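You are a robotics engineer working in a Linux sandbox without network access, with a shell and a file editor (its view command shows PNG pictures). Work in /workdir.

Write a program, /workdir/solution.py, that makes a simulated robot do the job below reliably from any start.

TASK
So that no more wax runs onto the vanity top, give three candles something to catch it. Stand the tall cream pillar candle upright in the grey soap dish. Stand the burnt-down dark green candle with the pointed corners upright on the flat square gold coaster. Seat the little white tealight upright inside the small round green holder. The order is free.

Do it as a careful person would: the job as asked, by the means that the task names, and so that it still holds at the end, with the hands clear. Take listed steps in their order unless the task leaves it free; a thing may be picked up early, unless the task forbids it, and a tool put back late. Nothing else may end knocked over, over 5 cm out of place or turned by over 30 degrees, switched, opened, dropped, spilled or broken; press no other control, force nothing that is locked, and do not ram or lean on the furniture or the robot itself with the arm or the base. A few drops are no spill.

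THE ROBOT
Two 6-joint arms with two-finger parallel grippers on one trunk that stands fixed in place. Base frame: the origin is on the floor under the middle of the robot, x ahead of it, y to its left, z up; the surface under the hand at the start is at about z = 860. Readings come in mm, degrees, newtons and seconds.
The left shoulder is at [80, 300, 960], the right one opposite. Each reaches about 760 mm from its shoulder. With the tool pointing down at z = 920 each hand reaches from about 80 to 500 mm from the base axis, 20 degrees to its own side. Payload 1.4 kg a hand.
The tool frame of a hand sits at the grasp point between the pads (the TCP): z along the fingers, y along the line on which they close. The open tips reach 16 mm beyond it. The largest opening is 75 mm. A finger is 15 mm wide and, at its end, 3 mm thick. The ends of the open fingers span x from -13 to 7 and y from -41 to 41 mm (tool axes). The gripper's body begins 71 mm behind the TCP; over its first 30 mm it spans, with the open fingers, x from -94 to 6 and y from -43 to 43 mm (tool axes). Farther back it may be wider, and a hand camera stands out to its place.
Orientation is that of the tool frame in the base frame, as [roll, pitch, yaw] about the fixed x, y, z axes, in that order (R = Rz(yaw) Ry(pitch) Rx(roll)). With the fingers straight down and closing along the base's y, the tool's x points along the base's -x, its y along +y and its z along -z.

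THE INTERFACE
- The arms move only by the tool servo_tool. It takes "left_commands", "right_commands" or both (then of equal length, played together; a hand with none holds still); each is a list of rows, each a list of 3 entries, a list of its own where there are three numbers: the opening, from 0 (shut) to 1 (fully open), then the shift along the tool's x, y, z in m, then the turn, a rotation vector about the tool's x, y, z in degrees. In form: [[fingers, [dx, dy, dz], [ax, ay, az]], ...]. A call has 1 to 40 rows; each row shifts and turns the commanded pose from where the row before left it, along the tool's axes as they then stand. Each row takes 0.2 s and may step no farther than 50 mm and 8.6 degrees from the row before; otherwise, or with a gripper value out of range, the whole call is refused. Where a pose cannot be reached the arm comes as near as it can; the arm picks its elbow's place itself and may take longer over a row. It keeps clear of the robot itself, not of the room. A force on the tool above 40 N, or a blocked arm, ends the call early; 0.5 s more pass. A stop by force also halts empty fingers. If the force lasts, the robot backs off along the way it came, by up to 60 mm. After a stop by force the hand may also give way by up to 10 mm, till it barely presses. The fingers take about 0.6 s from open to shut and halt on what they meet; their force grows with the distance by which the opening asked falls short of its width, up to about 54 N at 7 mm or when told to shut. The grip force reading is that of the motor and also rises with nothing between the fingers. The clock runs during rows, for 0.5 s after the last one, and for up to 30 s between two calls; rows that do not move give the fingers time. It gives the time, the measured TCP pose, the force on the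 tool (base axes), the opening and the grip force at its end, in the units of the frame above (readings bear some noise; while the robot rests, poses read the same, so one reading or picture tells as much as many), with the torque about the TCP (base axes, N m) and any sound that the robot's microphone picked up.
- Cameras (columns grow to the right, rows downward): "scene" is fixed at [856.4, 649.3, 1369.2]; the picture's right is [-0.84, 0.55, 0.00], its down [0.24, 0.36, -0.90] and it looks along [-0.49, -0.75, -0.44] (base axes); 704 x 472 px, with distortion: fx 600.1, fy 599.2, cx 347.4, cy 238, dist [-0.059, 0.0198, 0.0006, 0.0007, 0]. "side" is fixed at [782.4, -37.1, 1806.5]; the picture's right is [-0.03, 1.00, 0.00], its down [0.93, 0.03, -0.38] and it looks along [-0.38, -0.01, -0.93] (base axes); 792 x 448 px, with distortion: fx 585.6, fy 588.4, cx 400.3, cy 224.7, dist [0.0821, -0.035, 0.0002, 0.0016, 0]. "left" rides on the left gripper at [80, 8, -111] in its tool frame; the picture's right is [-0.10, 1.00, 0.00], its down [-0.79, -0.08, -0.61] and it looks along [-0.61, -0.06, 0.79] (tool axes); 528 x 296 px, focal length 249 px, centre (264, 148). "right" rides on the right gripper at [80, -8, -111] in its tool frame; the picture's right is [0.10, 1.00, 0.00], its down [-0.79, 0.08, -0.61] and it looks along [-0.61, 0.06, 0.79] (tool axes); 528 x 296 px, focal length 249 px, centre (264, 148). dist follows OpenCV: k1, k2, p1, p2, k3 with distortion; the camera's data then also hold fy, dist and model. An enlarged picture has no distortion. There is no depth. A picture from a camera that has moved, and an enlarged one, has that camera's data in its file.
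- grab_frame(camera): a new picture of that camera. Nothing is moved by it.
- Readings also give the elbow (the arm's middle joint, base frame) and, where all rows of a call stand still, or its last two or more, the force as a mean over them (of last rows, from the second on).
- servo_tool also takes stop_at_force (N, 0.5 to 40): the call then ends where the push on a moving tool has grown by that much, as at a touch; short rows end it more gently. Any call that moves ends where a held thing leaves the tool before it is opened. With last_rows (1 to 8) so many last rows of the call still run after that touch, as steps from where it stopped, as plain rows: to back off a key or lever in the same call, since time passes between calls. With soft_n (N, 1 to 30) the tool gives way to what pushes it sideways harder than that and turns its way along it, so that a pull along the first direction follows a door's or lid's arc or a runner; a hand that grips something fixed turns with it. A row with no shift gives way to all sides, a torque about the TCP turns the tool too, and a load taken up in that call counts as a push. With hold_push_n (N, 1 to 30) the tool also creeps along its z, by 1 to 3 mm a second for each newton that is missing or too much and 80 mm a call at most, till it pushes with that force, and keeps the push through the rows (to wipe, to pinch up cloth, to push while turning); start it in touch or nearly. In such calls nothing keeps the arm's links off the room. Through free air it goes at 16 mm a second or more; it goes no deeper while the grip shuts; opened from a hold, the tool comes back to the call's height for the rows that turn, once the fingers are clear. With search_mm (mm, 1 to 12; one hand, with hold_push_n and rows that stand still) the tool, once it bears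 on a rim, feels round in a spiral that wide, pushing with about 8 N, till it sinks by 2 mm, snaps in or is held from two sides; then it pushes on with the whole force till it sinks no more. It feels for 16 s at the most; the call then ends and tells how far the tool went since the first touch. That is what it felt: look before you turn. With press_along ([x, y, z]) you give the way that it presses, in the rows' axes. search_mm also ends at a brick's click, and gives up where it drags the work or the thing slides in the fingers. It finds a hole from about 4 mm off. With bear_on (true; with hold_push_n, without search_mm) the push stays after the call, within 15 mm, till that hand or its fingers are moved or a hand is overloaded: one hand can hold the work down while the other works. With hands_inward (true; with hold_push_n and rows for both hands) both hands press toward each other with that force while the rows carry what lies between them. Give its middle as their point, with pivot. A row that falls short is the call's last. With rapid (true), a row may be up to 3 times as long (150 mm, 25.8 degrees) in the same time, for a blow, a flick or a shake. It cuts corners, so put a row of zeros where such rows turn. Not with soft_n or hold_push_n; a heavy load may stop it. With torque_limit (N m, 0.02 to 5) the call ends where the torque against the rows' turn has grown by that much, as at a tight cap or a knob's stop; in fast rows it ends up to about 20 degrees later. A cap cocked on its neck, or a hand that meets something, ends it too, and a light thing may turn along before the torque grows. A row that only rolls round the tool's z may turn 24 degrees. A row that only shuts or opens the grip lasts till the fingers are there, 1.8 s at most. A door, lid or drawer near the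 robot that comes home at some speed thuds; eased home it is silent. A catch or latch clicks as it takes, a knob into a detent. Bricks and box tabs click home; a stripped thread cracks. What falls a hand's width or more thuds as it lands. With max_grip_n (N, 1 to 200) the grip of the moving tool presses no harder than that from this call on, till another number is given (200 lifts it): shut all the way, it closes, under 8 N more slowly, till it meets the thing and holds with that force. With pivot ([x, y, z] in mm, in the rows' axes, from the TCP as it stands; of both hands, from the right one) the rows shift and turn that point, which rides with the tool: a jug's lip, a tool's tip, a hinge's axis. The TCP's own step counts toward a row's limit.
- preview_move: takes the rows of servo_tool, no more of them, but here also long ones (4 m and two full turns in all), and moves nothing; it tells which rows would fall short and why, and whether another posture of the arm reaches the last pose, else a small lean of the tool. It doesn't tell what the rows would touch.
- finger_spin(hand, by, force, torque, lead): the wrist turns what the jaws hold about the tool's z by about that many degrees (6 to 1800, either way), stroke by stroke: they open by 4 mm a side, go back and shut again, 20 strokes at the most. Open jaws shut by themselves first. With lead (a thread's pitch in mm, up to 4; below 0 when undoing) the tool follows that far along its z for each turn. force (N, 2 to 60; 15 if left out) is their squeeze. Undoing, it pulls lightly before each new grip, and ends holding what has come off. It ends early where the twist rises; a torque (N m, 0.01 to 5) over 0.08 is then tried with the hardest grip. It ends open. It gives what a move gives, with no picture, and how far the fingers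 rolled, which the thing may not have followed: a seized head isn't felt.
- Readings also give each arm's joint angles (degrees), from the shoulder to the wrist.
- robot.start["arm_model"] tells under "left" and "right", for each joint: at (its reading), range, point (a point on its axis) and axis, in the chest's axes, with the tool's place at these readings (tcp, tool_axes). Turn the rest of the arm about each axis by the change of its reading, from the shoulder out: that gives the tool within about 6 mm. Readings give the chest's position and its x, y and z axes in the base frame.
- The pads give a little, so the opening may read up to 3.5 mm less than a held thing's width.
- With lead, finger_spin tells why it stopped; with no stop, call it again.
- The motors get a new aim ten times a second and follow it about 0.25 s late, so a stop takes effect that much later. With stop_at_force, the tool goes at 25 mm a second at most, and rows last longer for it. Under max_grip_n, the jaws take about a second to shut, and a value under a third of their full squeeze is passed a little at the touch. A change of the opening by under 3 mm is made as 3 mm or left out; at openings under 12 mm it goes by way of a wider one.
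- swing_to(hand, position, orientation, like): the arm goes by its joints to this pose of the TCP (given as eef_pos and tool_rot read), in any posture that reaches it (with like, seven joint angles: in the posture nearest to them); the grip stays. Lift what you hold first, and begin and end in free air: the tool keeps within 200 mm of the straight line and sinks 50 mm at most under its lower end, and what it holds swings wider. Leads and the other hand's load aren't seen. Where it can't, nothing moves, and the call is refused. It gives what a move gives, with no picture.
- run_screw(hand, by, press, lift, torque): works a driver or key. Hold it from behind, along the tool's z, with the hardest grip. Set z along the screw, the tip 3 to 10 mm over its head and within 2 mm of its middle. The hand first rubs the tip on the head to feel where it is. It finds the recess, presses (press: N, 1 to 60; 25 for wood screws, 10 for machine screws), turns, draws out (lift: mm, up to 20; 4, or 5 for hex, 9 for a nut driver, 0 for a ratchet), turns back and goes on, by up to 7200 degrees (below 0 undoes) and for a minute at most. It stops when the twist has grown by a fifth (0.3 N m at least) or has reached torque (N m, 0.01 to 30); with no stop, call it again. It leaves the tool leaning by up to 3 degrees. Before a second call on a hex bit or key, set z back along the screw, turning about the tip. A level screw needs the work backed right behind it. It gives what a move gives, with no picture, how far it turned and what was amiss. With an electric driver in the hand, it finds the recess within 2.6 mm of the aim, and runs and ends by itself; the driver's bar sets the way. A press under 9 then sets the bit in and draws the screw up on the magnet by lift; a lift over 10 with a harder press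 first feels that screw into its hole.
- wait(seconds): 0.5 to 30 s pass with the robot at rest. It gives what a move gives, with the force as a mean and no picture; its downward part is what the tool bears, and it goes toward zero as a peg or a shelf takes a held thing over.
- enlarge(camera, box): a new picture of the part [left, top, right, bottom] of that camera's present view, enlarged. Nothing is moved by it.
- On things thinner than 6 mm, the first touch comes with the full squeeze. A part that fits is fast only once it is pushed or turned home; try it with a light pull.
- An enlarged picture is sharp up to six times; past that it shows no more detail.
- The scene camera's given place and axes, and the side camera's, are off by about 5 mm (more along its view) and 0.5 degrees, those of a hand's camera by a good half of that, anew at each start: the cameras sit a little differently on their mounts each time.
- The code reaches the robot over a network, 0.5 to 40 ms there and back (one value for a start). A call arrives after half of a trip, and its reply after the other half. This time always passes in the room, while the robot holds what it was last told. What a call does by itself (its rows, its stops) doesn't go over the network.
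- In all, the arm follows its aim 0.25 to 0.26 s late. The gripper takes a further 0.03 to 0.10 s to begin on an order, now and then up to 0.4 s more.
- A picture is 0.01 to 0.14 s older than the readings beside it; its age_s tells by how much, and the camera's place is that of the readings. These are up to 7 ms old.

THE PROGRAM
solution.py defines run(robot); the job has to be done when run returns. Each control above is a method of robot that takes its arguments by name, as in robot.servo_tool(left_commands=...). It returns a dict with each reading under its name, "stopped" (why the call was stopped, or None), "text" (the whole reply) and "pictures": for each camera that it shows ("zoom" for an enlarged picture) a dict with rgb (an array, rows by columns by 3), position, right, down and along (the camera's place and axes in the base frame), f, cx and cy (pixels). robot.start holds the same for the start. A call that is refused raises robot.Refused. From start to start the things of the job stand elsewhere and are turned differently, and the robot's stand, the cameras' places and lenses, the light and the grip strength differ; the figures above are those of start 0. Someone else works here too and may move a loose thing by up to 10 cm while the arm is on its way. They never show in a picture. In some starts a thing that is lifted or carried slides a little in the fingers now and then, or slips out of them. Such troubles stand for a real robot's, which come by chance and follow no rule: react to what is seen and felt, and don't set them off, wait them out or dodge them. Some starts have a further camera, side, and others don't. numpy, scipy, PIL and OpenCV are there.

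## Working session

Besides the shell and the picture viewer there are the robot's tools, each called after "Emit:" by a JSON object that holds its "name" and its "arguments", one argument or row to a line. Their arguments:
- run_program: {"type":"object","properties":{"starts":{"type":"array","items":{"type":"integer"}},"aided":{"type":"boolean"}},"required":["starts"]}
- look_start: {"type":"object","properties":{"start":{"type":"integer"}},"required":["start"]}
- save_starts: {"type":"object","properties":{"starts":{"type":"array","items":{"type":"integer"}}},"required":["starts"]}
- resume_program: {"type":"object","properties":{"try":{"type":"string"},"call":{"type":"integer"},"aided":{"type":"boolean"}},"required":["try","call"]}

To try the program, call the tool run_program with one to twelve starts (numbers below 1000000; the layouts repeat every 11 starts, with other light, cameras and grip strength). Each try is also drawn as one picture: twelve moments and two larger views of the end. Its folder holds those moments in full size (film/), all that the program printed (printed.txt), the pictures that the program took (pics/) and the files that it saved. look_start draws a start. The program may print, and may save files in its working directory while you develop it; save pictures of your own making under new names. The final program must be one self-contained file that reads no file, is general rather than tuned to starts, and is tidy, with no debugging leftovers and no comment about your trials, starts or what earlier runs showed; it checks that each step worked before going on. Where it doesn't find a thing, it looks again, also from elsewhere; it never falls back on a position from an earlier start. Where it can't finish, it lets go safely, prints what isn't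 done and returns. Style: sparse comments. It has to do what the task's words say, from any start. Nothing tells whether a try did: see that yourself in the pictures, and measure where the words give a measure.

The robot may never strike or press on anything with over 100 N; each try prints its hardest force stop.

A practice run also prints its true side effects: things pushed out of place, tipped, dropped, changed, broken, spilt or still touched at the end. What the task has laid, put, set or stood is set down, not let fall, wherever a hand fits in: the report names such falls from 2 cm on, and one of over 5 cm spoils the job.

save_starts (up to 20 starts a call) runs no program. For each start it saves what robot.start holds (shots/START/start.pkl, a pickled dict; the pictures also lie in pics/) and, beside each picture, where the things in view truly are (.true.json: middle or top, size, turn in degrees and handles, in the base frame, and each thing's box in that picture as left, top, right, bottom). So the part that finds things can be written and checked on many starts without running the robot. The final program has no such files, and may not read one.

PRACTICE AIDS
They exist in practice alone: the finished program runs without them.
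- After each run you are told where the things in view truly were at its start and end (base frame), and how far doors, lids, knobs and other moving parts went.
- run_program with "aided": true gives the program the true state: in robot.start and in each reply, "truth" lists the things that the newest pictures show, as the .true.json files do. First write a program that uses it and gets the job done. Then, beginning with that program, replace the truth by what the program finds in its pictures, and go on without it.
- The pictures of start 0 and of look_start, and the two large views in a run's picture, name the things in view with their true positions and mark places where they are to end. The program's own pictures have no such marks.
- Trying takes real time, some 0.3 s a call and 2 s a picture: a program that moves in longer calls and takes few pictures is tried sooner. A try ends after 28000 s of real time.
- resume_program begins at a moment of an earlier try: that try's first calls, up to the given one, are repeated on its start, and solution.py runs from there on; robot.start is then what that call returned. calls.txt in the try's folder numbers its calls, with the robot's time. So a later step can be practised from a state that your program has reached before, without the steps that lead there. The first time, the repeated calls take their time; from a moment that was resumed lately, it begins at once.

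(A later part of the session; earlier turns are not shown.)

```bash
cat /tmp/m1.txt | tail -20; ps aux | grep mc.py | head; cd /workdir; wc -l src/*.py; cat src/a_vision.py
```

```text
22 done
44 done
66 done
88 done
110 done
agent     5422  0.0  0.0   4320  2644 ?        S    13:37   0:00 grep mc.py
  484 src/a_vision.py
  719 src/b_robot.py
  100 src/z_dbg.py
 1303 total
"""Stand three candles in their catchers.

Known shapes are fitted to outlines in the pictures. One Kalman filter holds the poses of the
things, the cameras and the hands, so that each look also corrects the arms' readings.
Lengths are in mm, angles in degrees; poses are 4 x 4 matrices.
"""
import itertools
from collections import namedtuple

import cv2
import numpy as np
from scipy.spatial import ConvexHull

TABLE = 860.0
AREA = np.array([[240.0, -450.0], [790.0, 520.0]])
HANDS = ("left", "right")
HAND_SIGHT = 520
UP = np.array([0.0, 0.0, 1.0])
norm = np.linalg.norm


# ---------------------------------------------------------------- geometry

def rot(vector):
    return cv2.Rodrigues(np.radians(np.asarray(vector, float)))[0]


def turn_of(R):
    return np.degrees(cv2.Rodrigues(np.ascontiguousarray(R[:3, :3]))[0].ravel())


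def frame(R, p):
    T = np.eye(4)
    T[:3, :3], T[:3, 3] = R, p
    return T


def inverse(T):
    return frame(T[:3, :3].T, -T[:3, :3].T @ T[:3, 3])


def apply(T, points):
    return points @ T[:3, :3].T + T[:3, 3]


def nudge(T, step):
    """Turn a pose about its own origin by step[:3] and shift it by step[3:], in its parent's axes."""
    return frame(rot(step[:3]) @ T[:3, :3], T[:3, 3] + step[3:])


def step_between(A, B):
    return np.r_[turn_of(B[:3, :3] @ A[:3, :3].T), B[:3, 3] - A[:3, 3]]


def shifted(T, shift):
    return frame(T[:3, :3], T[:3, 3] + shift)


def lean_of(T):
    return np.degrees(np.arccos(np.clip(T[2, 2], -1, 1)))


def heading(vector):
    return np.degrees(np.arctan2(vector[1], vector[0]))


def wrap(angle, period=360):
    return (angle + period / 2) % period - period / 2


def tool_pose(reply, hand):
    roll, pitch, yaw = reply[hand + "_tool_rot"]
    return frame(rot([0, 0, yaw]) @ rot([0, pitch, 0]) @ rot([roll, 0, 0]), reply[hand + "_eef_pos"])


def camera_pose(picture):
    u, _, vt = np.linalg.svd(np.array([picture[k] for k in ("right", "down", "along")], float).T)
    return frame(u @ vt, picture["position"])


# ---------------------------------------------------------------- shapes

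def ring(a, b, corner, z, n=12):
    """Points round a level rectangle of half sides a and b with rounded corners."""
    arcs = []
    for k, (sx, sy) in enumerate([(1, 1), (-1, 1), (-1, -1), (1, -1)]):
        t = np.radians(90 * k + np.linspace(0, 90, n + 1))
        arcs.append(np.c_[sx * (a - corner) + corner * np.cos(t),
                          sy * (b - corner) + corner * np.sin(t), np.full(n + 1, z)])
    return np.vstack(arcs)


def circle(radius, z, n=12):
    return ring(radius, radius, radius, z, n)


def box(xs, ys, zs):
    return np.array(list(itertools.product(xs, ys, zs)), float)


def wall(*rings):
    """Convex pieces of the hollow body that lies between these rings."""
    loops = np.stack(rings, 1)
    return [np.vstack(pair) for pair in zip(loops, np.roll(loops, -1, 0)) if norm(pair[0] - pair[1]) > 1]


def burnt_candle():
    """A square body with wax run down one face and a pointed horn at each corner."""
    parts = [np.vstack([ring(29.2, 29, 6, 0.6, 3), ring(29.4, 29.1, 6, 12, 3), ring(27.3, 27.6, 1.8, 24.2, 3)]),
             np.vstack([box((-9.3, 13.9), (-31.7,), (0.6, 12.5)), box((-9.3, 13.9), (-27,), (0.6, 22.5))])]
    for sides, foot, waist, radius, tip, height in (((1, 1), (12, 18.1), (20.7, 18.7), 6.6, (20.3, 18.2), 46.2),
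                                                    ((-1, 1), (16.7, 13), (19.3, 19.9), 6.5, (18.5, 18.2), 53.7),
                                                    ((-1, -1), (22.6, 19.1), (19.6, 18.1), 8, (19, 18.4), 62.9),
                                                    ((1, -1), (10.8, 13.1), (20.3, 19.9), 3.9, (21.5, 20), 40.1)):
        half = np.array(foot) / 2
        parts.append(np.vstack([ring(*half, 2, 23.7, 2) + [*(27.7 - half), 0],
                                circle(radius, (23.7 + height) / 2, 2) + [*waist, 0],
                                circle(2.2, height - 2, 2) + [*tip, 0],
                                circle(0.8, height, 2) + [*tip, 0]]) * [*sides, 1])
    return [part + [0, 1.3, 0] for part in parts]


class Shape:
    """Convex parts whose outlines show in a picture, merged or one on another, and solids that hide things.

    colour gives the log-odds that a pixel is this thing's, as a quadratic in the picture's tones.
    period is the turn after which it looks the same (0: round); slack is the model's error.
    """

    def __init__(self, parts, colour, period=0, slack=0.3, solids=None, merged=True):
        self.parts, self.colour, self.period, self.slack, self.merged = parts, colour, period, slack, merged
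        self.solids = parts if solids is None else solids
        self.planes = [ConvexHull(s).equations for s in self.solids]
        self.own_planes = [ConvexHull(p).equations for p in parts] if len(parts) > 1 else []
        self.points = np.vstack(self.solids)
        self.radius = norm(self.points[:, :2], axis=1).max()
        self.height = self.points[:, 2].max()
        seen = np.vstack(parts)
        self.middle = (seen.min(0) + seen.max(0)) / 2

    def squeezed(self, axis, share):
        squeeze = np.eye(3) - share * np.outer(axis, axis)
        return Shape([p @ squeeze for p in self.parts], self.colour, self.period, self.slack,
                     [s @ squeeze for s in self.solids])


def fingers(gap):
    tip = np.vstack([box((-5.7, 6.7), (0, 2.7), (15.7,)), box((-25.4, 6.7), (0, 7.4), (-11.4,))])
    root = np.vstack([tip[4:], box((-80, 6.4), (6, 26), (-55,))])
    parts = [(p + [0, gap / 2, 0]) * [1, side, 1] for side in (1, -1) for p in (tip, root)]
    body = box((-94, 12), (-70, 70), (-55, -101))
    return Shape(parts, (-7.7, -9.5, -0.8, 9.9, -5.5, -0.6, -0.8, -5.2, -0.8, -3.4), solids=parts + [body])


SHAPES = {
    "pillar candle": Shape(
        [np.vstack([circle(33.2, 0), circle(34.1, 1), circle(34.1, 114.1), circle(33, 115.3)])],
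        (-7.3, 0.9, -12.3, 11.4, -0.6, 1.4, 1.7, -5.1, 5.5, -3.6),
        solids=[np.vstack([circle(34, 0, 4), circle(34, 115.5, 4)])]),
    "soap dish": Shape(
        [np.vstack([ring(62.2, 44.6, 25, 23.4), ring(62, 44.4, 25, 23)]),
         np.vstack([ring(53.9, 36.5, 24.5, 2.6), ring(59.3, 40.8, 25, 14)])],
        (-8.4, -9.9, 2.1, 11.5, -4.3, 0.1, 3.7, -8.6, 1.3, -2.7), period=180, slack=0.5, merged=False,
        solids=wall(ring(53, 35, 22.7, 0, 2), ring(62.3, 44.8, 25, 23.5, 2), ring(59, 41.5, 22, 23.5, 2))),
    "green candle": Shape(
        burnt_candle(),
        (-5.2, -20.6, 2.1, 11.0, -11.4, 2.4, 10.7, -0.5, -1.2, -4.2), period=360, slack=0.7),
    "coaster": Shape(
        [box((-32, 32), (-32, 32), (2,))],
        (-5.2, 17.2, 0.8, -0.4, 0.0, 1.2, 0.7, -11.0, 3.4, -3.5), period=90,
        solids=[box((-32, 32), (-32, 32), (0, 2))]),
    "tealight": Shape(
        [circle(19, 16)],
        (-10.8, -1.0, -0.3, 10.4, 0.7, 2.4, 1.8, -6.0, 0.6, -2.3),
        solids=[np.vstack([circle(19, 0, 4), circle(19, 16, 4)])]),
    "holder": Shape(
        [np.vstack([circle(28.5, 1.4), circle(29, 2.4), circle(30, 26)])],
        (-8.2, -2.8, 13.4, 7.2, -4.7, -2.7, 5.6, -5.4, 0.9, -3.3), slack=0.4,
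        solids=wall(circle(29, 0, 3), circle(29.9, 26, 3), circle(22.3, 26, 3), circle(22, 0, 3))),
}


def ray_hits(eye, points, planes, limit):
    """Whether the rays from eye enter a convex solid before limit times their way to the points."""
    start = planes[:, :3] @ eye + planes[:, 3]
    rate = (points - eye) @ planes[:, :3].T
    t = -start / np.where(abs(rate) < 1e-9, 1e-9, rate)
    enter = np.where(rate < 0, t, 0).max(1)
    return enter < np.minimum(np.where(rate >= 0, t, np.inf).min(1), limit)


# ---------------------------------------------------------------- pictures

def sample(image, pixels):
    grid = (pixels.reshape(-1, pixels.shape[-2], 2) - 0.5).astype(np.float32)
    values = cv2.remap(image, grid, None, cv2.INTER_LINEAR, borderMode=cv2.BORDER_REPLICATE)
    return values.reshape(pixels.shape[:-1] + image.shape[2:])


class View:
    """One picture with its lens. Points are given in the camera's axes."""

    def __init__(self, camera, picture):
        self.camera = camera
        self.focal = np.array([picture["f"], picture.get("fy", picture["f"])], float)
        self.centre = np.array([picture["cx"], picture["cy"]], float)
        self.distortion = picture.get("dist", (0, 0, 0, 0, 0))
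        rgb = np.asarray(picture["rgb"], np.float32)
        self.size = np.array(rgb.shape[1::-1])
        self.rgb = cv2.GaussianBlur(rgb, (0, 0), 0.8)
        red, green, blue = np.moveaxis(np.log(self.rgb + 8), 2, 0)
        tones = np.dstack([green, green - red, blue - (red + green) / 2])
        olive = (tones[..., 2] < -0.33) & (abs(tones[..., 1]) < 0.25) & (green < 5.2)
        # Tones are brightness, greenness and blueness against the top's; clipped white has no cast.
        self.tones = tones - (np.median(tones[olive], 0) if olive.mean() > 0.03 else (4.8, -0.02, -0.48))
        self.tones[self.rgb.min(2) > 240] = 0.7, 0.02, 0.46

    def pixels(self, points):
        x, y = np.moveaxis(np.clip(points[..., :2] / np.maximum(points[..., 2:], 1), -3, 3), -1, 0)
        k1, k2, p1, p2, _ = self.distortion
        r2 = x * x + y * y
        k = 1 + k1 * np.minimum(r2, 1) + k2 * np.minimum(r2, 1) ** 2
        bent = np.stack([x * k + 2 * p1 * x * y + p2 * (r2 + 2 * x * x),
                         y * k + 2 * p2 * x * y + p1 * (r2 + 2 * y * y)], -1)
        return bent * self.focal + self.centre

    def shows(self, pixels, margin=3):
        return ((pixels > margin) & (pixels < self.size - margin)).all(-1)

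    def likeness(self, shape):
        terms = itertools.combinations_with_replacement([1, *np.moveaxis(self.tones * (1, 10, 5), 2, 0)], 2)
        odds = sum(weight * a * b for weight, (a, b) in zip(shape.colour, terms))
        return (0.5 + 0.5 * np.tanh(odds / 2)).astype(np.float32)

    def outline(self, shape, pose, count):
        """Points on the shape's outline, in its own axes, and their outward normals in the picture."""
        eye = inverse(pose)[:3, 3]
        points, normals = [], []
        for index, part in enumerate(shape.parts):
            flat = self.pixels(apply(pose, part))
            order = cv2.convexHull(flat.astype(np.float32), returnPoints=False)[:, 0]
            corners = part[order]
            sides = np.roll(flat[order], -1, 0) - flat[order]
            lengths = norm(sides, axis=1) + 1e-9
            ends = np.cumsum(lengths)
            if index == 0:
                spacing = ends[-1] / count
            along = np.arange(spacing / 2, ends[-1], spacing)
            k = np.searchsorted(ends, along)
            share = 1 - (ends[k] - along) / lengths[k]
            on = corners[k] + share[:, None] * (np.roll(corners, -1, 0)[k] - corners[k])
            out = sides[k, ::-1] * [1, -1] / lengths[k, None]
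            beside = on + np.c_[out, np.zeros(len(k))] @ pose[:3, :3] * 0.3
            free = np.ones(len(k), bool)
            for other, planes in enumerate(shape.own_planes):
                if other != index:
                    free &= ~ray_hits(eye, beside, planes, np.inf if shape.merged else 1)
            points.append(on[free])
            normals.append(out[free])
        return np.vstack(points), np.vstack(normals)

    def edges(self, like, pixels, normals, reach, scale):
        """The most likely edge along each normal: its offset in pixels, and how clear it is (0 to 1)."""
        offsets = np.linspace(-reach, reach, 2 * int(max(12, 1.5 * reach)) + 1)
        n = normals[:, None]
        line = pixels[:, None] + offsets[:, None] * n
        half, side = max(0.7, 0.25 * scale), max(2.0, 0.8 * scale)
        inner, outer = sample(self.rgb, line - half * n), sample(self.rgb, line + half * n)
        jump = norm(inner - outer, axis=-1)
        contrast = jump / ((inner + outer).mean(-1) / 2 + 40)
        fits = (0.1 + sample(like, line - side * n)) * (1.15 - sample(like, line + side * n))
        peak = np.zeros_like(jump, bool)
        peak[:, 1:-1] = (jump[:, 1:-1] > jump[:, :-2]) & (jump[:, 1:-1] >= jump[:, 2:])
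        score = peak * np.sqrt(np.minimum(contrast, 0.5)) * fits * np.exp(-0.5 * (offsets / reach) ** 2)
        rows, k = np.arange(len(line)), score.argmax(1).clip(1, len(offsets) - 2)
        a, b, c = jump[rows, k - 1], jump[rows, k], jump[rows, k + 1]
        fine = np.clip((c - a) / (2 * np.maximum(2 * b - a - c, 1e-6)), -0.5, 0.5)
        clear = peak[rows, k] * np.clip(contrast[rows, k] / 0.06 - 0.5, 0, 1) * np.minimum(1, 7 * fits[rows, k])
        return offsets[k] + fine * (offsets[1] - offsets[0]), clear


# ---------------------------------------------------------------- estimation

# Spreads of a pose: turn about x, y, z, then shift along them.
STANDING = np.array([0.15, 0.15, 20, 25, 25, 0.25])
MOVED = np.array([0, 0, 90, 80, 80, 0])
SET_DOWN = np.array([4, 4, 6, 10, 10, 3])
GRIPPED = np.array([1.5, 1.5, 2, 1.5, 1, 1.5])
SLID = np.array([3, 10, 3, 10, 1.5, 10])
ASTRAY = np.array([1.5, 1.5, 1.5, 8, 8, 8])
YIELD = np.array([0.25, 0.25, 0.25, 0.6, 0.6, 0.6])
BLUR = np.array([0.3, 0.3, 0.4, 0.3, 0.3, 0.3])
NONE = np.zeros(6)

Match = namedtuple("Match", "names step points normals targets weights scale quality cover colour")


class Belief:
    """Poses with one joint covariance. A hand's pose is the error of its reading, in the tool's axes."""

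    def __init__(self, names):
        self.slot = {name: 6 * k + np.arange(6) for k, name in enumerate(names)}
        self.cov = np.zeros((6 * len(names),) * 2)
        self.pose, self.parent, self.reading, self.slopes, self.mount = {}, {}, {}, {}, {}
        self.shapes = dict(SHAPES)

    def put(self, name, pose, spread, parent=None):
        self.cov[self.slot[name], :] = self.cov[:, self.slot[name]] = 0
        self.pose[name], self.parent[name] = pose, parent
        self.loosen(name, spread)

    def loosen(self, name, spread):
        self.cov[self.slot[name], self.slot[name]] += np.square(spread)

    def read(self, hand, pose, slopes):
        """Take in a hand's reading; slopes tell how errors of its six joints displace the tool there."""
        step = step_between(self.reading.get(hand, pose), pose)
        change, joints = slopes - self.slopes.get(hand, 0), hand + " joints"
        spread = np.eye(len(self.cov))
        spread[np.ix_(self.slot[hand], self.slot[joints])] = change
        self.cov = spread @ self.cov @ spread.T
        self.pose[hand] = nudge(self.pose[hand], change @ step_between(np.eye(4), self.pose[joints]))
        self.loosen(hand, np.sqrt(norm(step[:3]) / 30 + norm(step[3:]) / 200) * np.repeat([0.5, 2.0], 3))
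        self.reading[hand], self.slopes[hand] = pose, slopes

    def world(self, name, steps=None):
        pose = self.pose[name]
        if steps and name in steps:
            step = steps[name].copy()
            if name in SHAPES and not SHAPES[name].period:
                step[:3] -= pose[:3, 2] * (step[:3] @ pose[:3, 2])
            pose = nudge(pose, step)
        if name in self.reading:
            return self.reading[name] @ pose
        return self.world(self.parent[name], steps) @ pose if self.parent[name] else pose

    def eye(self, camera, steps=None):
        return self.world(camera, steps) @ self.mount.get(camera, np.eye(4))

    def seen_from(self, camera, names, step=NONE):
        """The pose of names[0] in the camera's axes, once the names are nudged by step."""
        steps = dict(zip(names, step.reshape(-1, 6)))
        return inverse(self.eye(camera, steps)) @ self.world(names[0], steps)

    def prior(self, names, loose, spread):
        """The covariance of these poses as one picture shows them, with one of them loosened."""
        index = np.concatenate([self.slot[name] for name in names])
        more = [np.square(spread) * (name == loose) + np.square(BLUR) * (name == names[0]) for name in names]
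        return self.cov[np.ix_(index, index)] + np.diag(np.concatenate(more))

    def hidden(self, name, camera, points):
        """Which points, in the camera's axes, lie behind another thing or a hand."""
        eye = self.eye(camera)
        out = np.zeros(len(points), bool)
        for other, shape in self.shapes.items():
            if other != name and other in self.pose:
                local = inverse(self.world(other)) @ eye
                ends = apply(local, points)
                limit = 1 - 2 / norm(points, axis=1)
                for planes in shape.planes:
                    out |= ray_hits(local[:3, 3], ends, planes, limit)
        return out

    def solve(self, view, match, prior, step, rounds, softness=None):
        """Gauss-Newton steps on matched edges; gives the step, its covariance and the cost."""
        def offsets(s):
            pose = self.seen_from(view.camera, match.names, s)
            return ((view.pixels(apply(pose, match.points)) - match.targets) * match.normals).sum(1)

        slack = self.shapes[match.names[0]].slack * match.scale
        sigma = np.hypot(0.6 * slack, 0.3)
        # The last unknown is the outline's common offset, by which blur and model errors swell it.
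        stiffness = np.linalg.inv(np.pad(prior, (0, 1)) + np.diag(np.r_[0 * step, (0.5 * sigma) ** 2]))
        x = np.r_[step, 0]
        for _ in range(rounds):
            now = offsets(x[:-1])
            slope = np.array([(offsets(x[:-1] + e) - now) / 1e-3 for e in np.eye(len(step)) * 1e-3]
                             + [np.ones(len(now))]).T
            now = now + x[-1]
            weights = match.weights / sigma ** 2 / (1 + (now / (softness or 1.5 * sigma)) ** 2)
            cov = np.linalg.inv(stiffness + slope.T @ (slope * weights[:, None]))
            x = x - cov @ (stiffness @ x + slope.T @ (weights * now))
        cost = x @ stiffness @ x + match.weights @ ((offsets(x[:-1]) + x[-1]) / sigma).clip(-6, 6) ** 2
        return x[:-1], cov[:-1, :-1], cost

    def match(self, name, view, like, start, freedom):
        """Draw the shape's outline onto the edges, beginning at the step start."""
        shape = self.shapes[name]
        names = list(dict.fromkeys(filter(None, (name, self.parent[name], view.camera))))
        prior = self.prior(names, name, freedom)
        step = np.pad(start, (0, len(prior) - len(start)))
        for reach in (6, 4.2, 3, 1.8, 1.2, 0.9, None):
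            pose = self.seen_from(view.camera, names, step)
            if apply(pose, np.vstack(shape.parts))[:, 2].min() < 20:
                return None
            scale = view.focal[0] / apply(pose, shape.middle)[2]
            tolerance = np.hypot(1.3 * shape.slack * scale, 0.6)
            span = max(reach * scale, 2 * tolerance) if reach else 4 * tolerance
            points, normals = view.outline(shape, pose, 80)
            total = len(points)
            pixels = view.pixels(apply(pose, points))
            visible = view.shows(pixels) & ~self.hidden(name, view.camera, apply(pose, points))
            if name not in SHAPES:
                visible &= points[:, 2] > -45
            if visible.sum() < 0.25 * total:
                return None
            points, normals, pixels = points[visible], normals[visible], pixels[visible]
            offsets, clear = view.edges(like, pixels, normals, span, scale)
            colour = sample(like, pixels - max(2.5, 2.5 * scale) * normals).mean()
            good = clear * (abs(offsets) < tolerance)
            match = Match(names, step, points, normals, pixels + offsets[:, None] * normals,
                          (clear if reach else clear * (abs(offsets) < 2 * tolerance)) * 14 / total,
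                          scale, good.mean(), len(points) / total, colour)
            if reach:
                step = self.solve(view, match, prior, step, 2, 0.3 * span)[0]
        return match

    def explain(self, view, match):
        """What to loosen so that a match fits: nothing, a hand's pose, or the thing's."""
        name = match.names[0]
        options = [(0, None, NONE), (25, name, SLID if self.parent[name] else MOVED)]
        options += [(10, hand, ASTRAY) for hand in HANDS if hand in match.names]
        costs = [odds + self.solve(view, match, self.prior(match.names, loose, spread), match.step, 5, 1e3)[2]
                 for odds, loose, spread in options]
        return options[np.argmin(costs)][1:]

    def absorb(self, view, match, loose=None, spread=NONE):
        prior = self.prior(match.names, loose, spread)
        step = self.solve(view, match, prior, match.step, 5, 1e3)[0]
        step, cov, _ = self.solve(view, match, prior, step, 2)
        if loose:
            self.loosen(loose, spread)
        gain = self.cov[:, np.concatenate([self.slot[name] for name in match.names])] @ np.linalg.inv(prior)
        self.cov = self.cov - gain @ (prior - cov) @ gain.T
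        self.cov = (self.cov + self.cov.T) / 2
        change = gain @ step
        self.pose = {name: nudge(pose, change[self.slot[name]]) for name, pose in self.pose.items()}

    def covered(self, name, view):
        """A mask of the pixels that the hands and what they hold take up."""
        mask = np.zeros(view.size[::-1], np.float32)
        for other, shape in self.shapes.items():
            if other != name and self.parent.get(other):
                pose = inverse(self.eye(view.camera)) @ self.world(other)
                for solid in shape.solids:
                    if apply(pose, solid)[:, 2].min() > 0:
                        hull = cv2.convexHull(view.pixels(apply(pose, solid)).astype(np.float32))
                        cv2.fillConvexPoly(mask, hull.astype(np.int32), 1)
        return mask

    def scan(self, name, view, like, area, rotations, height, count):
        """The poses over an area of the top at which the shape's outline best parts its colour from others."""
        shape, to_camera = self.shapes[name], inverse(self.eye(view.camera))
        free = 1 - self.covered(name, view)

        def best_near(centre, R, pitch):
            spots = box(np.arange(-6, 7) * pitch, np.arange(-6, 7) * pitch, (0,)) + centre
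            middles = apply(to_camera, spots + R @ shape.middle)
            keep = view.shows(view.pixels(middles), -20) & (middles[:, 2] > shape.radius + 40)
            keep &= ((spots[:, :2] >= area[0]) & (spots[:, :2] <= area[1])).all(1)
            if not keep.any():
                return -1, None
            spots, gap = spots[keep], max(2.0, 0.8 * pitch * view.focal[0] / middles[keep, 2].mean())
            points, normals = view.outline(shape, to_camera @ frame(R, spots.mean(0)), 32)
            pixels = view.pixels(apply(to_camera, spots[:, None] + points @ R.T))
            inner, outer = pixels - gap * normals, pixels + gap * normals
            weights = view.shows(pixels) * sample(free, inner) * sample(free, outer)
            core = sample(like, 0.6 * pixels + 0.4 * pixels.mean(1, keepdims=True))
            gains = 0.7 * sample(like, inner) + 0.3 * core - sample(like, outer)
            scores = (weights * gains).sum(1) / np.maximum(weights.sum(1), 0.6 * len(points))
            return scores.max(), frame(R, spots[scores.argmax()])

        def distinct(found, most):
            poses = []
            for score, pose in sorted(found, key=lambda f: -f[0]):
                if score > 0.1 and len(poses) < most and all(
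                        norm(s[3:]) > 15 or norm(s[:3]) > 40 for s in (step_between(pose, p) for p in poses)):
                    poses.append(pose)
            return poses

        pitch = 3 + shape.radius / 12
        tiles = itertools.product(*(np.arange(a + 6 * pitch, b + 6 * pitch, 13 * pitch) for a, b in area.T))
        rough = distinct([best_near((x, y, height), rotations[0], pitch) for x, y in tiles], count)
        return distinct([best_near(pose[:3, 3], R, 0.45 * pitch) for pose in rough for R in rotations], count)
```

```bash
cd /workdir; sed -n 1,420p src/b_robot.py
```

```text
class Eyes:
    """Takes pictures and keeps the belief up to date with them."""

    def __init__(self, robot):
        pictures = robot.start["pictures"]
        self.robot = robot
        self.lenses = {camera: View(camera, picture) for camera, picture in pictures.items()}
        self.fixed = [camera for camera in pictures if camera not in HANDS]
        self.belief = Belief([*SHAPES, *self.fixed, *(h + part for h in HANDS for part in ("", " fingers", " joints"))])
        for camera in self.fixed:
            self.belief.put(camera, camera_pose(pictures[camera]), [0.5, 0.5, 0.5, 7, 7, 7])
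        for hand in HANDS:
            self.belief.put(hand, np.eye(4), [1, 1, 1, 4, 4, 4])
            self.belief.put(hand + " joints", np.eye(4), [1, 1, 1, 2, 2, 2])
            self.belief.put(hand + " fingers", np.eye(4), [0.4, 0.4, 0.4, 2.5, 2, 4], hand)
            self.belief.mount[hand] = inverse(tool_pose(robot.start, hand)) @ camera_pose(pictures[hand])

    def take(self, camera, corners=None):
        if corners is None:
            picture = self.robot.grab_frame(camera=camera)["pictures"][camera]
        else:
            picture = self.robot.enlarge(camera=camera, box=corners)["pictures"]["zoom"]
        if camera in HANDS:
            self.belief.reading[camera] = camera_pose(picture) @ inverse(self.belief.mount[camera])
        return View(camera, picture)

    def distance(self, name, camera):
        return norm(self.belief.seen_from(camera, [name])[:3, 3])

    def in_sight(self, name, camera):
        """The pixels of a thing's expected outline, if enough of it should show."""
        lens, shape, pose = self.lenses[camera], self.belief.shapes[name], self.belief.seen_from(camera, [name])
        if apply(pose, shape.points)[:, 2].min() < 20:
            return None
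        points = apply(pose, lens.outline(shape, pose, 40)[0])
        pixels = lens.pixels(points)
        visible = lens.shows(pixels) & ~self.belief.hidden(name, camera, points)
        return pixels if visible.mean() > 0.35 else None

    def take_of(self, camera, outlines):
        """A picture of these outlines, enlarged as far as is useful."""
        size, pixels = self.lenses[camera].size, np.vstack(outlines)
        low, high = pixels.min(0).clip(0), np.minimum(pixels.max(0), size)
        share = max(((high - low + 60) / size).max(), 0.25)
        if share > 0.7:
            return self.take(camera)
        corner = np.clip((low + high - share * size) / 2, 0, size * (1 - share))
        return self.take(camera, [int(v) for v in (*corner, *(corner + share * size))])

    def guesses(self, name, view, like):
        """Batches of steps from which to match a thing, ever farther from the expected pose."""
        belief, shape = self.belief, self.belief.shapes[name]
        pose, parent = belief.pose[name], belief.parent[name]
        yield [NONE]
        if parent:
            yield [np.r_[0, 0, 0, -belief.world(parent)[2, :3] * depth] for depth in (-6, 8, 16, 26)]
            return
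        turns = sorted(np.arange(-shape.period / 2, shape.period / 2, 15), key=abs) or [0]
        # A hand's camera may be higher or lower than it reads.
        for rise in (0, 12, -12, 24, -24) if view.camera in HANDS else (0,):
            poses = belief.scan(name, view, like, pose[:2, 3] + [[-55], [55]],
                                [rot(UP * t) @ pose[:3, :3] for t in (turns[:1] if rise else turns)],
                                pose[2, 3] + rise, 2 if rise else 2 + shape.period // 120)
            yield [step_between(pose, other) for other in poses]

    def best_match(self, name, view, expected):
        belief = self.belief
        like = view.likeness(belief.shapes[name])
        freedom = SLID if belief.parent[name] else MOVED + ASTRAY * (view.camera in HANDS)

        def match_from(start):
            match = belief.match(name, view, like, start, freedom)
            # Edges alone will do for a thing where it is expected, as it may lie in shadow.
            if match and not (expected and norm(match.step[3:6]) < 8):
                return match._replace(quality=match.quality * min(1, match.colour / 0.5))
            return match

        def merit(match):
            change = norm(match.step[:3]) / 400 + norm(match.step[3:6]) / 400
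            return match.quality * min(1, match.cover + 0.5) - min(change, 0.1)

        best = None
        for starts in self.guesses(name, view, like):
            best = max(filter(None, [best, *map(match_from, starts)]), key=merit, default=None)
            if best and best.quality > 0.8:
                return best
        if best and best.quality > 0.4:
            axes = (belief.pose[name] @ inverse(belief.seen_from(view.camera, [name])))[:3, :2].T
            starts = [best.step + np.pad(shift, (3, len(best.step) - 6)) for shift in (*4 * axes, *-4 * axes)]
            best = max(filter(None, [best, *map(match_from, starts)]), key=merit)
        return best

    def locate(self, name, view, expected=True):
        match = self.best_match(name, view, expected)
        if not match or match.quality < 0.55 or match.quality * match.cover < 0.25:
            return False
        loose, spread = self.belief.explain(view, match)
        # It takes a clear match to overturn what was believed; shadows cut false rims out of a held tealight.
        needed = 0.85 if name == "tealight" and self.belief.parent[name] else 0.95 - 0.3 * match.cover
        if (loose or not expected) and match.quality < needed:
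            return False
        self.belief.absorb(view, match, loose, spread)
        return True

    def find_fingers(self, hand):
        """Measure how the hand's camera sits relative to its fingers."""
        name, view = hand + " fingers", self.take(hand)
        match = self.belief.match(name, view, view.likeness(self.belief.shapes[name]), NONE, NONE)
        if match and match.quality > 0.5:
            self.belief.absorb(view, match)

    def look(self, names, cameras=None):
        """Update these things from the cameras that should see them; gives those that were seen."""
        names, seen = [name for name in names if name in self.belief.pose], set()
        for name in names:
            self.belief.loosen(name, 0.1 * SLID if self.belief.parent[name] else 0.005 * MOVED)
        for camera in cameras or [*self.fixed, *HANDS]:
            near = sorted((self.distance(name, camera), name) for name in names)
            outlines = {name: self.in_sight(name, camera) for distance, name in near
                        if camera in self.fixed or distance < HAND_SIGHT - 70 * (name in seen)}
            outlines = {name: pixels for name, pixels in outlines.items() if pixels is not None}
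            if outlines:
                view = self.take_of(camera, list(outlines.values()))
                seen.update(name for name in outlines if self.locate(name, view))
        return seen

    def search(self, name, view, everywhere):
        """Look for a thing in a whole picture, and confirm it in an enlarged one."""
        belief, shape = self.belief, SHAPES[name]
        area = AREA if everywhere else belief.pose[name][:2, 3] + [[-130], [130]]
        before = dict(belief.pose), belief.cov.copy()
        like = view.likeness(shape)
        rotations = [rot(UP * t) for t in np.arange(0, shape.period or 1, 15)]
        candidates = []
        for pose in belief.scan(name, view, like, area, rotations, TABLE, 5):
            belief.put(name, pose, STANDING)
            near = view.camera in self.fixed or self.distance(name, view.camera) < HAND_SIGHT
            match = near and belief.match(name, view, like, NONE, MOVED)
            if match and match.quality > 0.35 and match.colour > 0.3:
                candidates.append((match.quality, nudge(pose, match.step[:6])))
        for _, pose in sorted(candidates, key=lambda c: -c[0])[:2]:
            belief.put(name, pose, STANDING)
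            outline = self.in_sight(name, view.camera)
            if outline is not None and self.locate(name, self.take_of(view.camera, [outline]), False):
                return True
        belief.pose, belief.cov = before
        return False


# ---------------------------------------------------------------- arms

class Trouble(Exception):
    pass


def tool_axes(azimuth, tilt):
    """Fingers closing level, pointing tilt away from straight down toward the azimuth."""
    return rot([0, 0, azimuth]) @ rot([0, -tilt, 0]) @ np.diag([-1.0, 1.0, -1.0])


def upright(point, yaw):
    return frame(rot(UP * yaw), point)


def drawn_back(pose, back, up):
    ahead = np.cross(pose[:3, 1], UP)
    return shifted(pose, up * UP - back * ahead / norm(ahead))


def between(A, B, share):
    return nudge(A, share * step_between(A, B))


def legs(A, B, length):
    count = int(norm(B[:3, 3] - A[:3, 3]) / length) + 1
    return [between(A, B, (k + 1) / count) for k in range(count)]


FRICTION = np.array([0.15, 0.7, 0.25, 0.15, 0.25, 0.1])
SOFTNESS = np.array([0.057, 0.057, 0.03, 0.32, 0.32, 0.32])


class Arm:
    """Moves the true grasp point. Each command leads the soft joints by their sag and their friction."""

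    def __init__(self, robot, belief, hand):
        self.robot, self.belief, self.hand = robot, belief, hand
        self.model = {key: np.array(value) for key, value in robot.start["arm_model"][hand].items()}
        self.side = 1 if hand == "left" else -1
        self.base = np.array([60.0, 300.0 * self.side, 960.0])
        self.command = tool_pose(robot.start, hand)
        self.opening, self.load, self.sag = 1.0, None, NONE
        self.note(robot.start)

    def slopes(self, angles):
        """How the tool turns and shifts, in its own axes, for a degree of each driven joint."""
        model, link, hinges = self.model, np.eye(4), []
        for point, axis, turn in zip(model["point"], model["axis"], angles - model["at"]):
            hinges.append((apply(link, point), link[:3, :3] @ axis))
            link = link @ frame(rot(axis * turn), point - rot(axis * turn) @ point)
        tool = link @ frame(model["tool_axes"].T, model["tcp"])
        R, tcp = tool[:3, :3], tool[:3, 3]
        return np.array([np.r_[axis @ R, np.radians(np.cross(axis, tcp - point)) @ R]
                         for point, axis in hinges[:2] + hinges[3:]]).T

    def note(self, reply):
        self.gap, self.squeeze = reply[self.hand + "_finger_gap"], reply[self.hand + "_finger_force"]
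        self.angles = np.array(reply[self.hand + "_joint angles"])
        self.belief.read(self.hand, tool_pose(reply, self.hand), self.slopes(self.angles))
        self.belief.shapes[self.hand + " fingers"] = fingers(max(self.gap, 0))

    def pose(self):
        return self.belief.world(self.hand + " fingers")

    def reading_at(self, pose):
        return pose @ inverse(self.belief.pose[self.hand] @ self.belief.pose[self.hand + " fingers"])

    def azimuth_to(self, point):
        return heading(point - self.base)

    def stretch(self, pose):
        """How far the shoulder and elbow have to span for this pose; infinite where it is out of reach."""
        pose = self.reading_at(pose)
        wrist = apply(pose, np.array([-43.3, 0, -166.4])) - self.base
        out = np.r_[wrist[:2], 0] / norm(wrist[:2])
        pitch = np.arctan2(pose[:3, 2] @ out, -pose[2, 2])
        ahead, above = norm(wrist[:2]) - 20 - 74 * np.sin(pitch), wrist[2] + 74 * np.cos(pitch)
        span = np.hypot(ahead, above)
        if not 150 < span < 512 or abs(wrap(heading(pose[:3, 1]) - 90 - heading(out))) > 85:
            return np.inf
        forearm = np.arctan2(above, ahead) - np.arccos((252.2 ** 2 + span ** 2 - 264 ** 2) / (2 * 252.2 * span))
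        return span if abs(np.degrees(forearm - pitch) + 76) < 83 else np.inf

    def rates(self):
        """The slopes in the base's axes."""
        return np.kron(np.eye(2), self.belief.reading[self.hand][:3, :3]) @ self.belief.slopes[self.hand]

    def joint_turns(self, reading):
        return np.linalg.lstsq(self.rates(), step_between(self.belief.reading[self.hand], reading), rcond=1e-3)[0]

    def send(self, rows, command, **options):
        before, lag = self.angles, step_between(self.belief.reading[self.hand], self.command)
        rest = [[self.opening, [0, 0, 0], [0, 0, 0]]] * 2
        reply = self.robot.servo_tool(**{self.hand + "_commands": rows + rest}, **options)
        self.note(reply)
        if reply["stopped"]:
            self.command = self.belief.reading[self.hand]
            raise Trouble(f"the {self.hand} arm stopped: {reply['stopped']}")
        if "out of reach" in reply["text"]:
            # The robot has cut the command short, and goes on from there.
            self.command = nudge(self.belief.reading[self.hand], lag)
            return
        self.command = command
        # A joint that has moved lags by its sag and its friction; one that has stuck, by less.
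        lag, moved = self.joint_turns(command), np.delete(self.angles - before, 2)
        sag = np.where(abs(moved) > 0.25, lag - FRICTION * np.sign(moved),
                       self.sag.clip(lag - FRICTION, lag + FRICTION))
        self.sag = (0.3 * self.sag + 0.7 * sag).clip(-4, 4)

    def move(self, pose, pace):
        wanted = self.reading_at(pose)
        lead = self.sag + FRICTION * (self.joint_turns(wanted) / 0.2).clip(-1, 1)
        command = nudge(wanted, self.rates() @ lead)
        step = step_between(self.command, command)
        count = min(int(max(norm(step[3:]) / pace, norm(step[:3]) / min(6, pace / 2))) + 1, 38)
        axes = [between(self.command, command, k / count)[:3, :3] for k in range(count)]
        self.send([[self.opening, (step[3:] @ R / count / 1000).tolist(), (step[:3] @ R / count).tolist()]
                   for R in axes], command)

    def follow(self, pose, pace, leg=40):
        for end in legs(self.pose(), pose, leg):
            self.move(end, pace)

    def bear(self, newtons):
        """Expect the sag that this weight causes."""
        self.sag = newtons * SOFTNESS * self.rates()[5]

    def settle(self, pose, level, vertical, tries=6):
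        for _ in range(tries):
            miss = step_between(self.pose(), pose)
            if norm(miss[3:5]) < level and abs(miss[5]) < vertical and norm(miss[:3]) < max(1, level / 2):
                return True
            self.move(pose, 4)
        return False

    def set_gap(self, gap, **options):
        self.opening = gap / 75
        self.send([[self.opening, [0, 0, 0], [0, 0, 0]]], self.command, **options)

    def balls(self, gap):
        """The hand as balls [x, y, z, radius] in the tool's axes."""
        half = gap / 2
        points = np.vstack([box((-6, 7), (-half - 3, half + 3), (16,)),
                            box((-25, 7), (-half - 7, half + 7), (-11,)),
                            box((-50, 7), (-half - 16, half + 16), (-33,)),
                            box((-80, -37, 6), (-half - 26, half + 26), (-55,)),
                            box((-94, -44, 6), (-60, -30, 0, 30, 60), (-71, -101, -150))])
        camera = np.array([[80, 8 * self.side, -111, 18], [45, 4 * self.side, -111, 10]])
        return np.vstack([np.c_[points, np.zeros(len(points))], camera])


# ---------------------------------------------------------------- the job

Job = namedtuple("Job", "candle catcher floor width weight opening force tilts back rise lift play")
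JOBS = [
    Job("pillar candle", "soap dish", floor=9, width=68, weight=3.7, opening=75, force=200, tilts=range(33, 76, 3),
        back=80, rise=15, lift=60, play=(18, 7)),
    Job("green candle", "coaster", floor=2, width=58, weight=0.9, opening=75, force=40, tilts=range(30, 63, 2),
        back=60, rise=55, lift=36, play=(6, 6)),
    Job("tealight", "holder", floor=8, width=38, weight=0.2, opening=58, force=15, tilts=range(15, 52, 3),
        back=25, rise=55, lift=45, play=(6, 6)),
]


class Worker:
    def __init__(self, robot):
        self.eyes = Eyes(robot)
        self.belief = self.eyes.belief
        self.arms = [Arm(robot, self.belief, hand) for hand in HANDS]
        self.troubles = (Trouble, robot.Refused)
        self.lost = set(SHAPES)
        self.failed = []

    def place_of(self, name):
        return self.belief.world(name)[:3, 3]

    def yaw_of(self, name):
        return heading(self.belief.world(name)[:3, 0])

    # ---- room to move

    def clearance(self, arm, pose, gap, skip=()):
        """The least distance from the hand and its load, at this pose, to the things on the top."""
        balls = arm.balls(gap)
        if arm.load:
            points = apply(self.grip_of(arm), SHAPES[arm.load].points)
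            balls = np.vstack([balls, np.c_[points, np.zeros(len(points))]])
        points, least = apply(pose, balls[:, :3]), np.inf
        for name, shape in SHAPES.items():
            if name in self.belief.pose and name != arm.load and name not in skip:
                x, y, z = apply(inverse(self.belief.world(name)), points).T
                apart = np.hypot((np.hypot(x, y) - shape.radius).clip(0), (z - shape.height).clip(0))
                least = min(least, (apart - balls[:, 3]).min())
        return least

    @staticmethod
    def camera_height(pose):
        return apply(pose, np.array([80, 0, -111]))[2] - 15 - TABLE

    def route(self, arm, goal, margin):
        """The lowest way to the goal, over or round what stands between."""
        start = arm.pose()
        across = np.cross(UP, goal[:3, 3] - start[:3, 3])
        across /= norm(across) + 1e-9
        options = itertools.product(range(0, 200, 10), (0, 45, -45, 90, -90) if arm.load else (0,))
        best, most = [goal], -np.inf
        for lift, detour in sorted(options, key=lambda o: o[0] + abs(o[1]) / 4):
            level = min(start[2, 3], goal[2, 3]) + lift
            a, b = (shifted(end, UP * max(0, level - end[2, 3])) for end in (start, goal))
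            way = [a, shifted(between(a, b, 0.5), across * detour), b] if detour else [a, b]
            poses = [between(p, q, t) for p, q in zip(way, way[1:]) for t in np.linspace(0, 1, 16)]
            if max(map(arm.stretch, poses[1:])) < np.inf:
                room = min(self.clearance(arm, pose, arm.gap) for pose in poses)
                if room > most + 0.5:
                    best, most = way + [goal], room
                if room > margin:
                    break
        return [q for p, q in zip([start] + best, best) if norm(step_between(p, q)) > 1]

    def travel(self, arm, goal):
        for pose in self.route(arm, goal, 35):
            arm.move(pose, 30)

    def park(self, arm, azimuth=30, x=300, y=330, tilt=35):
        self.travel(arm, frame(tool_axes(-arm.side * azimuth, tilt), [x, arm.side * y, TABLE + 210]))

    # ---- finding things

    def prepare(self):
        for arm in self.arms:
            arm.move(shifted(arm.pose(), [-20, 0, 130]), 30)
            self.park(arm)
            self.eyes.find_fingers(arm.hand)

    def search(self, cameras, everywhere):
        for camera in cameras:
            if self.lost:
                view = self.eyes.take(camera)
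                self.lost -= {name for name in sorted(self.lost) if self.eyes.search(name, view, everywhere)}
        # A catcher that shows nowhere else is still under its candle.
        self.lost -= {job.catcher for job in JOBS if self.is_over(job, 15)}

    def survey(self):
        """Make sure of all things: where they were last, else anywhere, else from other viewpoints."""
        missing = set(SHAPES) - self.eyes.look(SHAPES)
        self.lost = set(missing)
        self.search([*self.eyes.fixed, *HANDS], True)
        viewpoints = ((0, 300, 300, 20), (50, 380, 250, 40), (10, 420, 130, 35), (30, 250, 250, 10))
        for viewpoint, arm in itertools.product(viewpoints, self.arms):
            if self.lost:
                self.park(arm, *viewpoint)
                self.lost -= self.eyes.look(SHAPES, [*self.eyes.fixed, arm.hand])
                self.search([arm.hand, *self.eyes.fixed], True)
                self.park(arm)
        self.eyes.look(sorted(missing - self.lost))

    def require(self, *names):
        for name in self.lost.intersection(names):
            raise Trouble(f"the {name} is not in sight")

    # ---- planning

    @staticmethod
    def grasp_pose(job, azimuth, tilt, spot):
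        R = tool_axes(azimuth, tilt)
        if job.candle == "tealight":
            # The tips can't follow it into the holder, so they take it by its upper half.
            on_axis, lowest = R @ [1, 0, 16], R @ [6.7, 0, 16]
```

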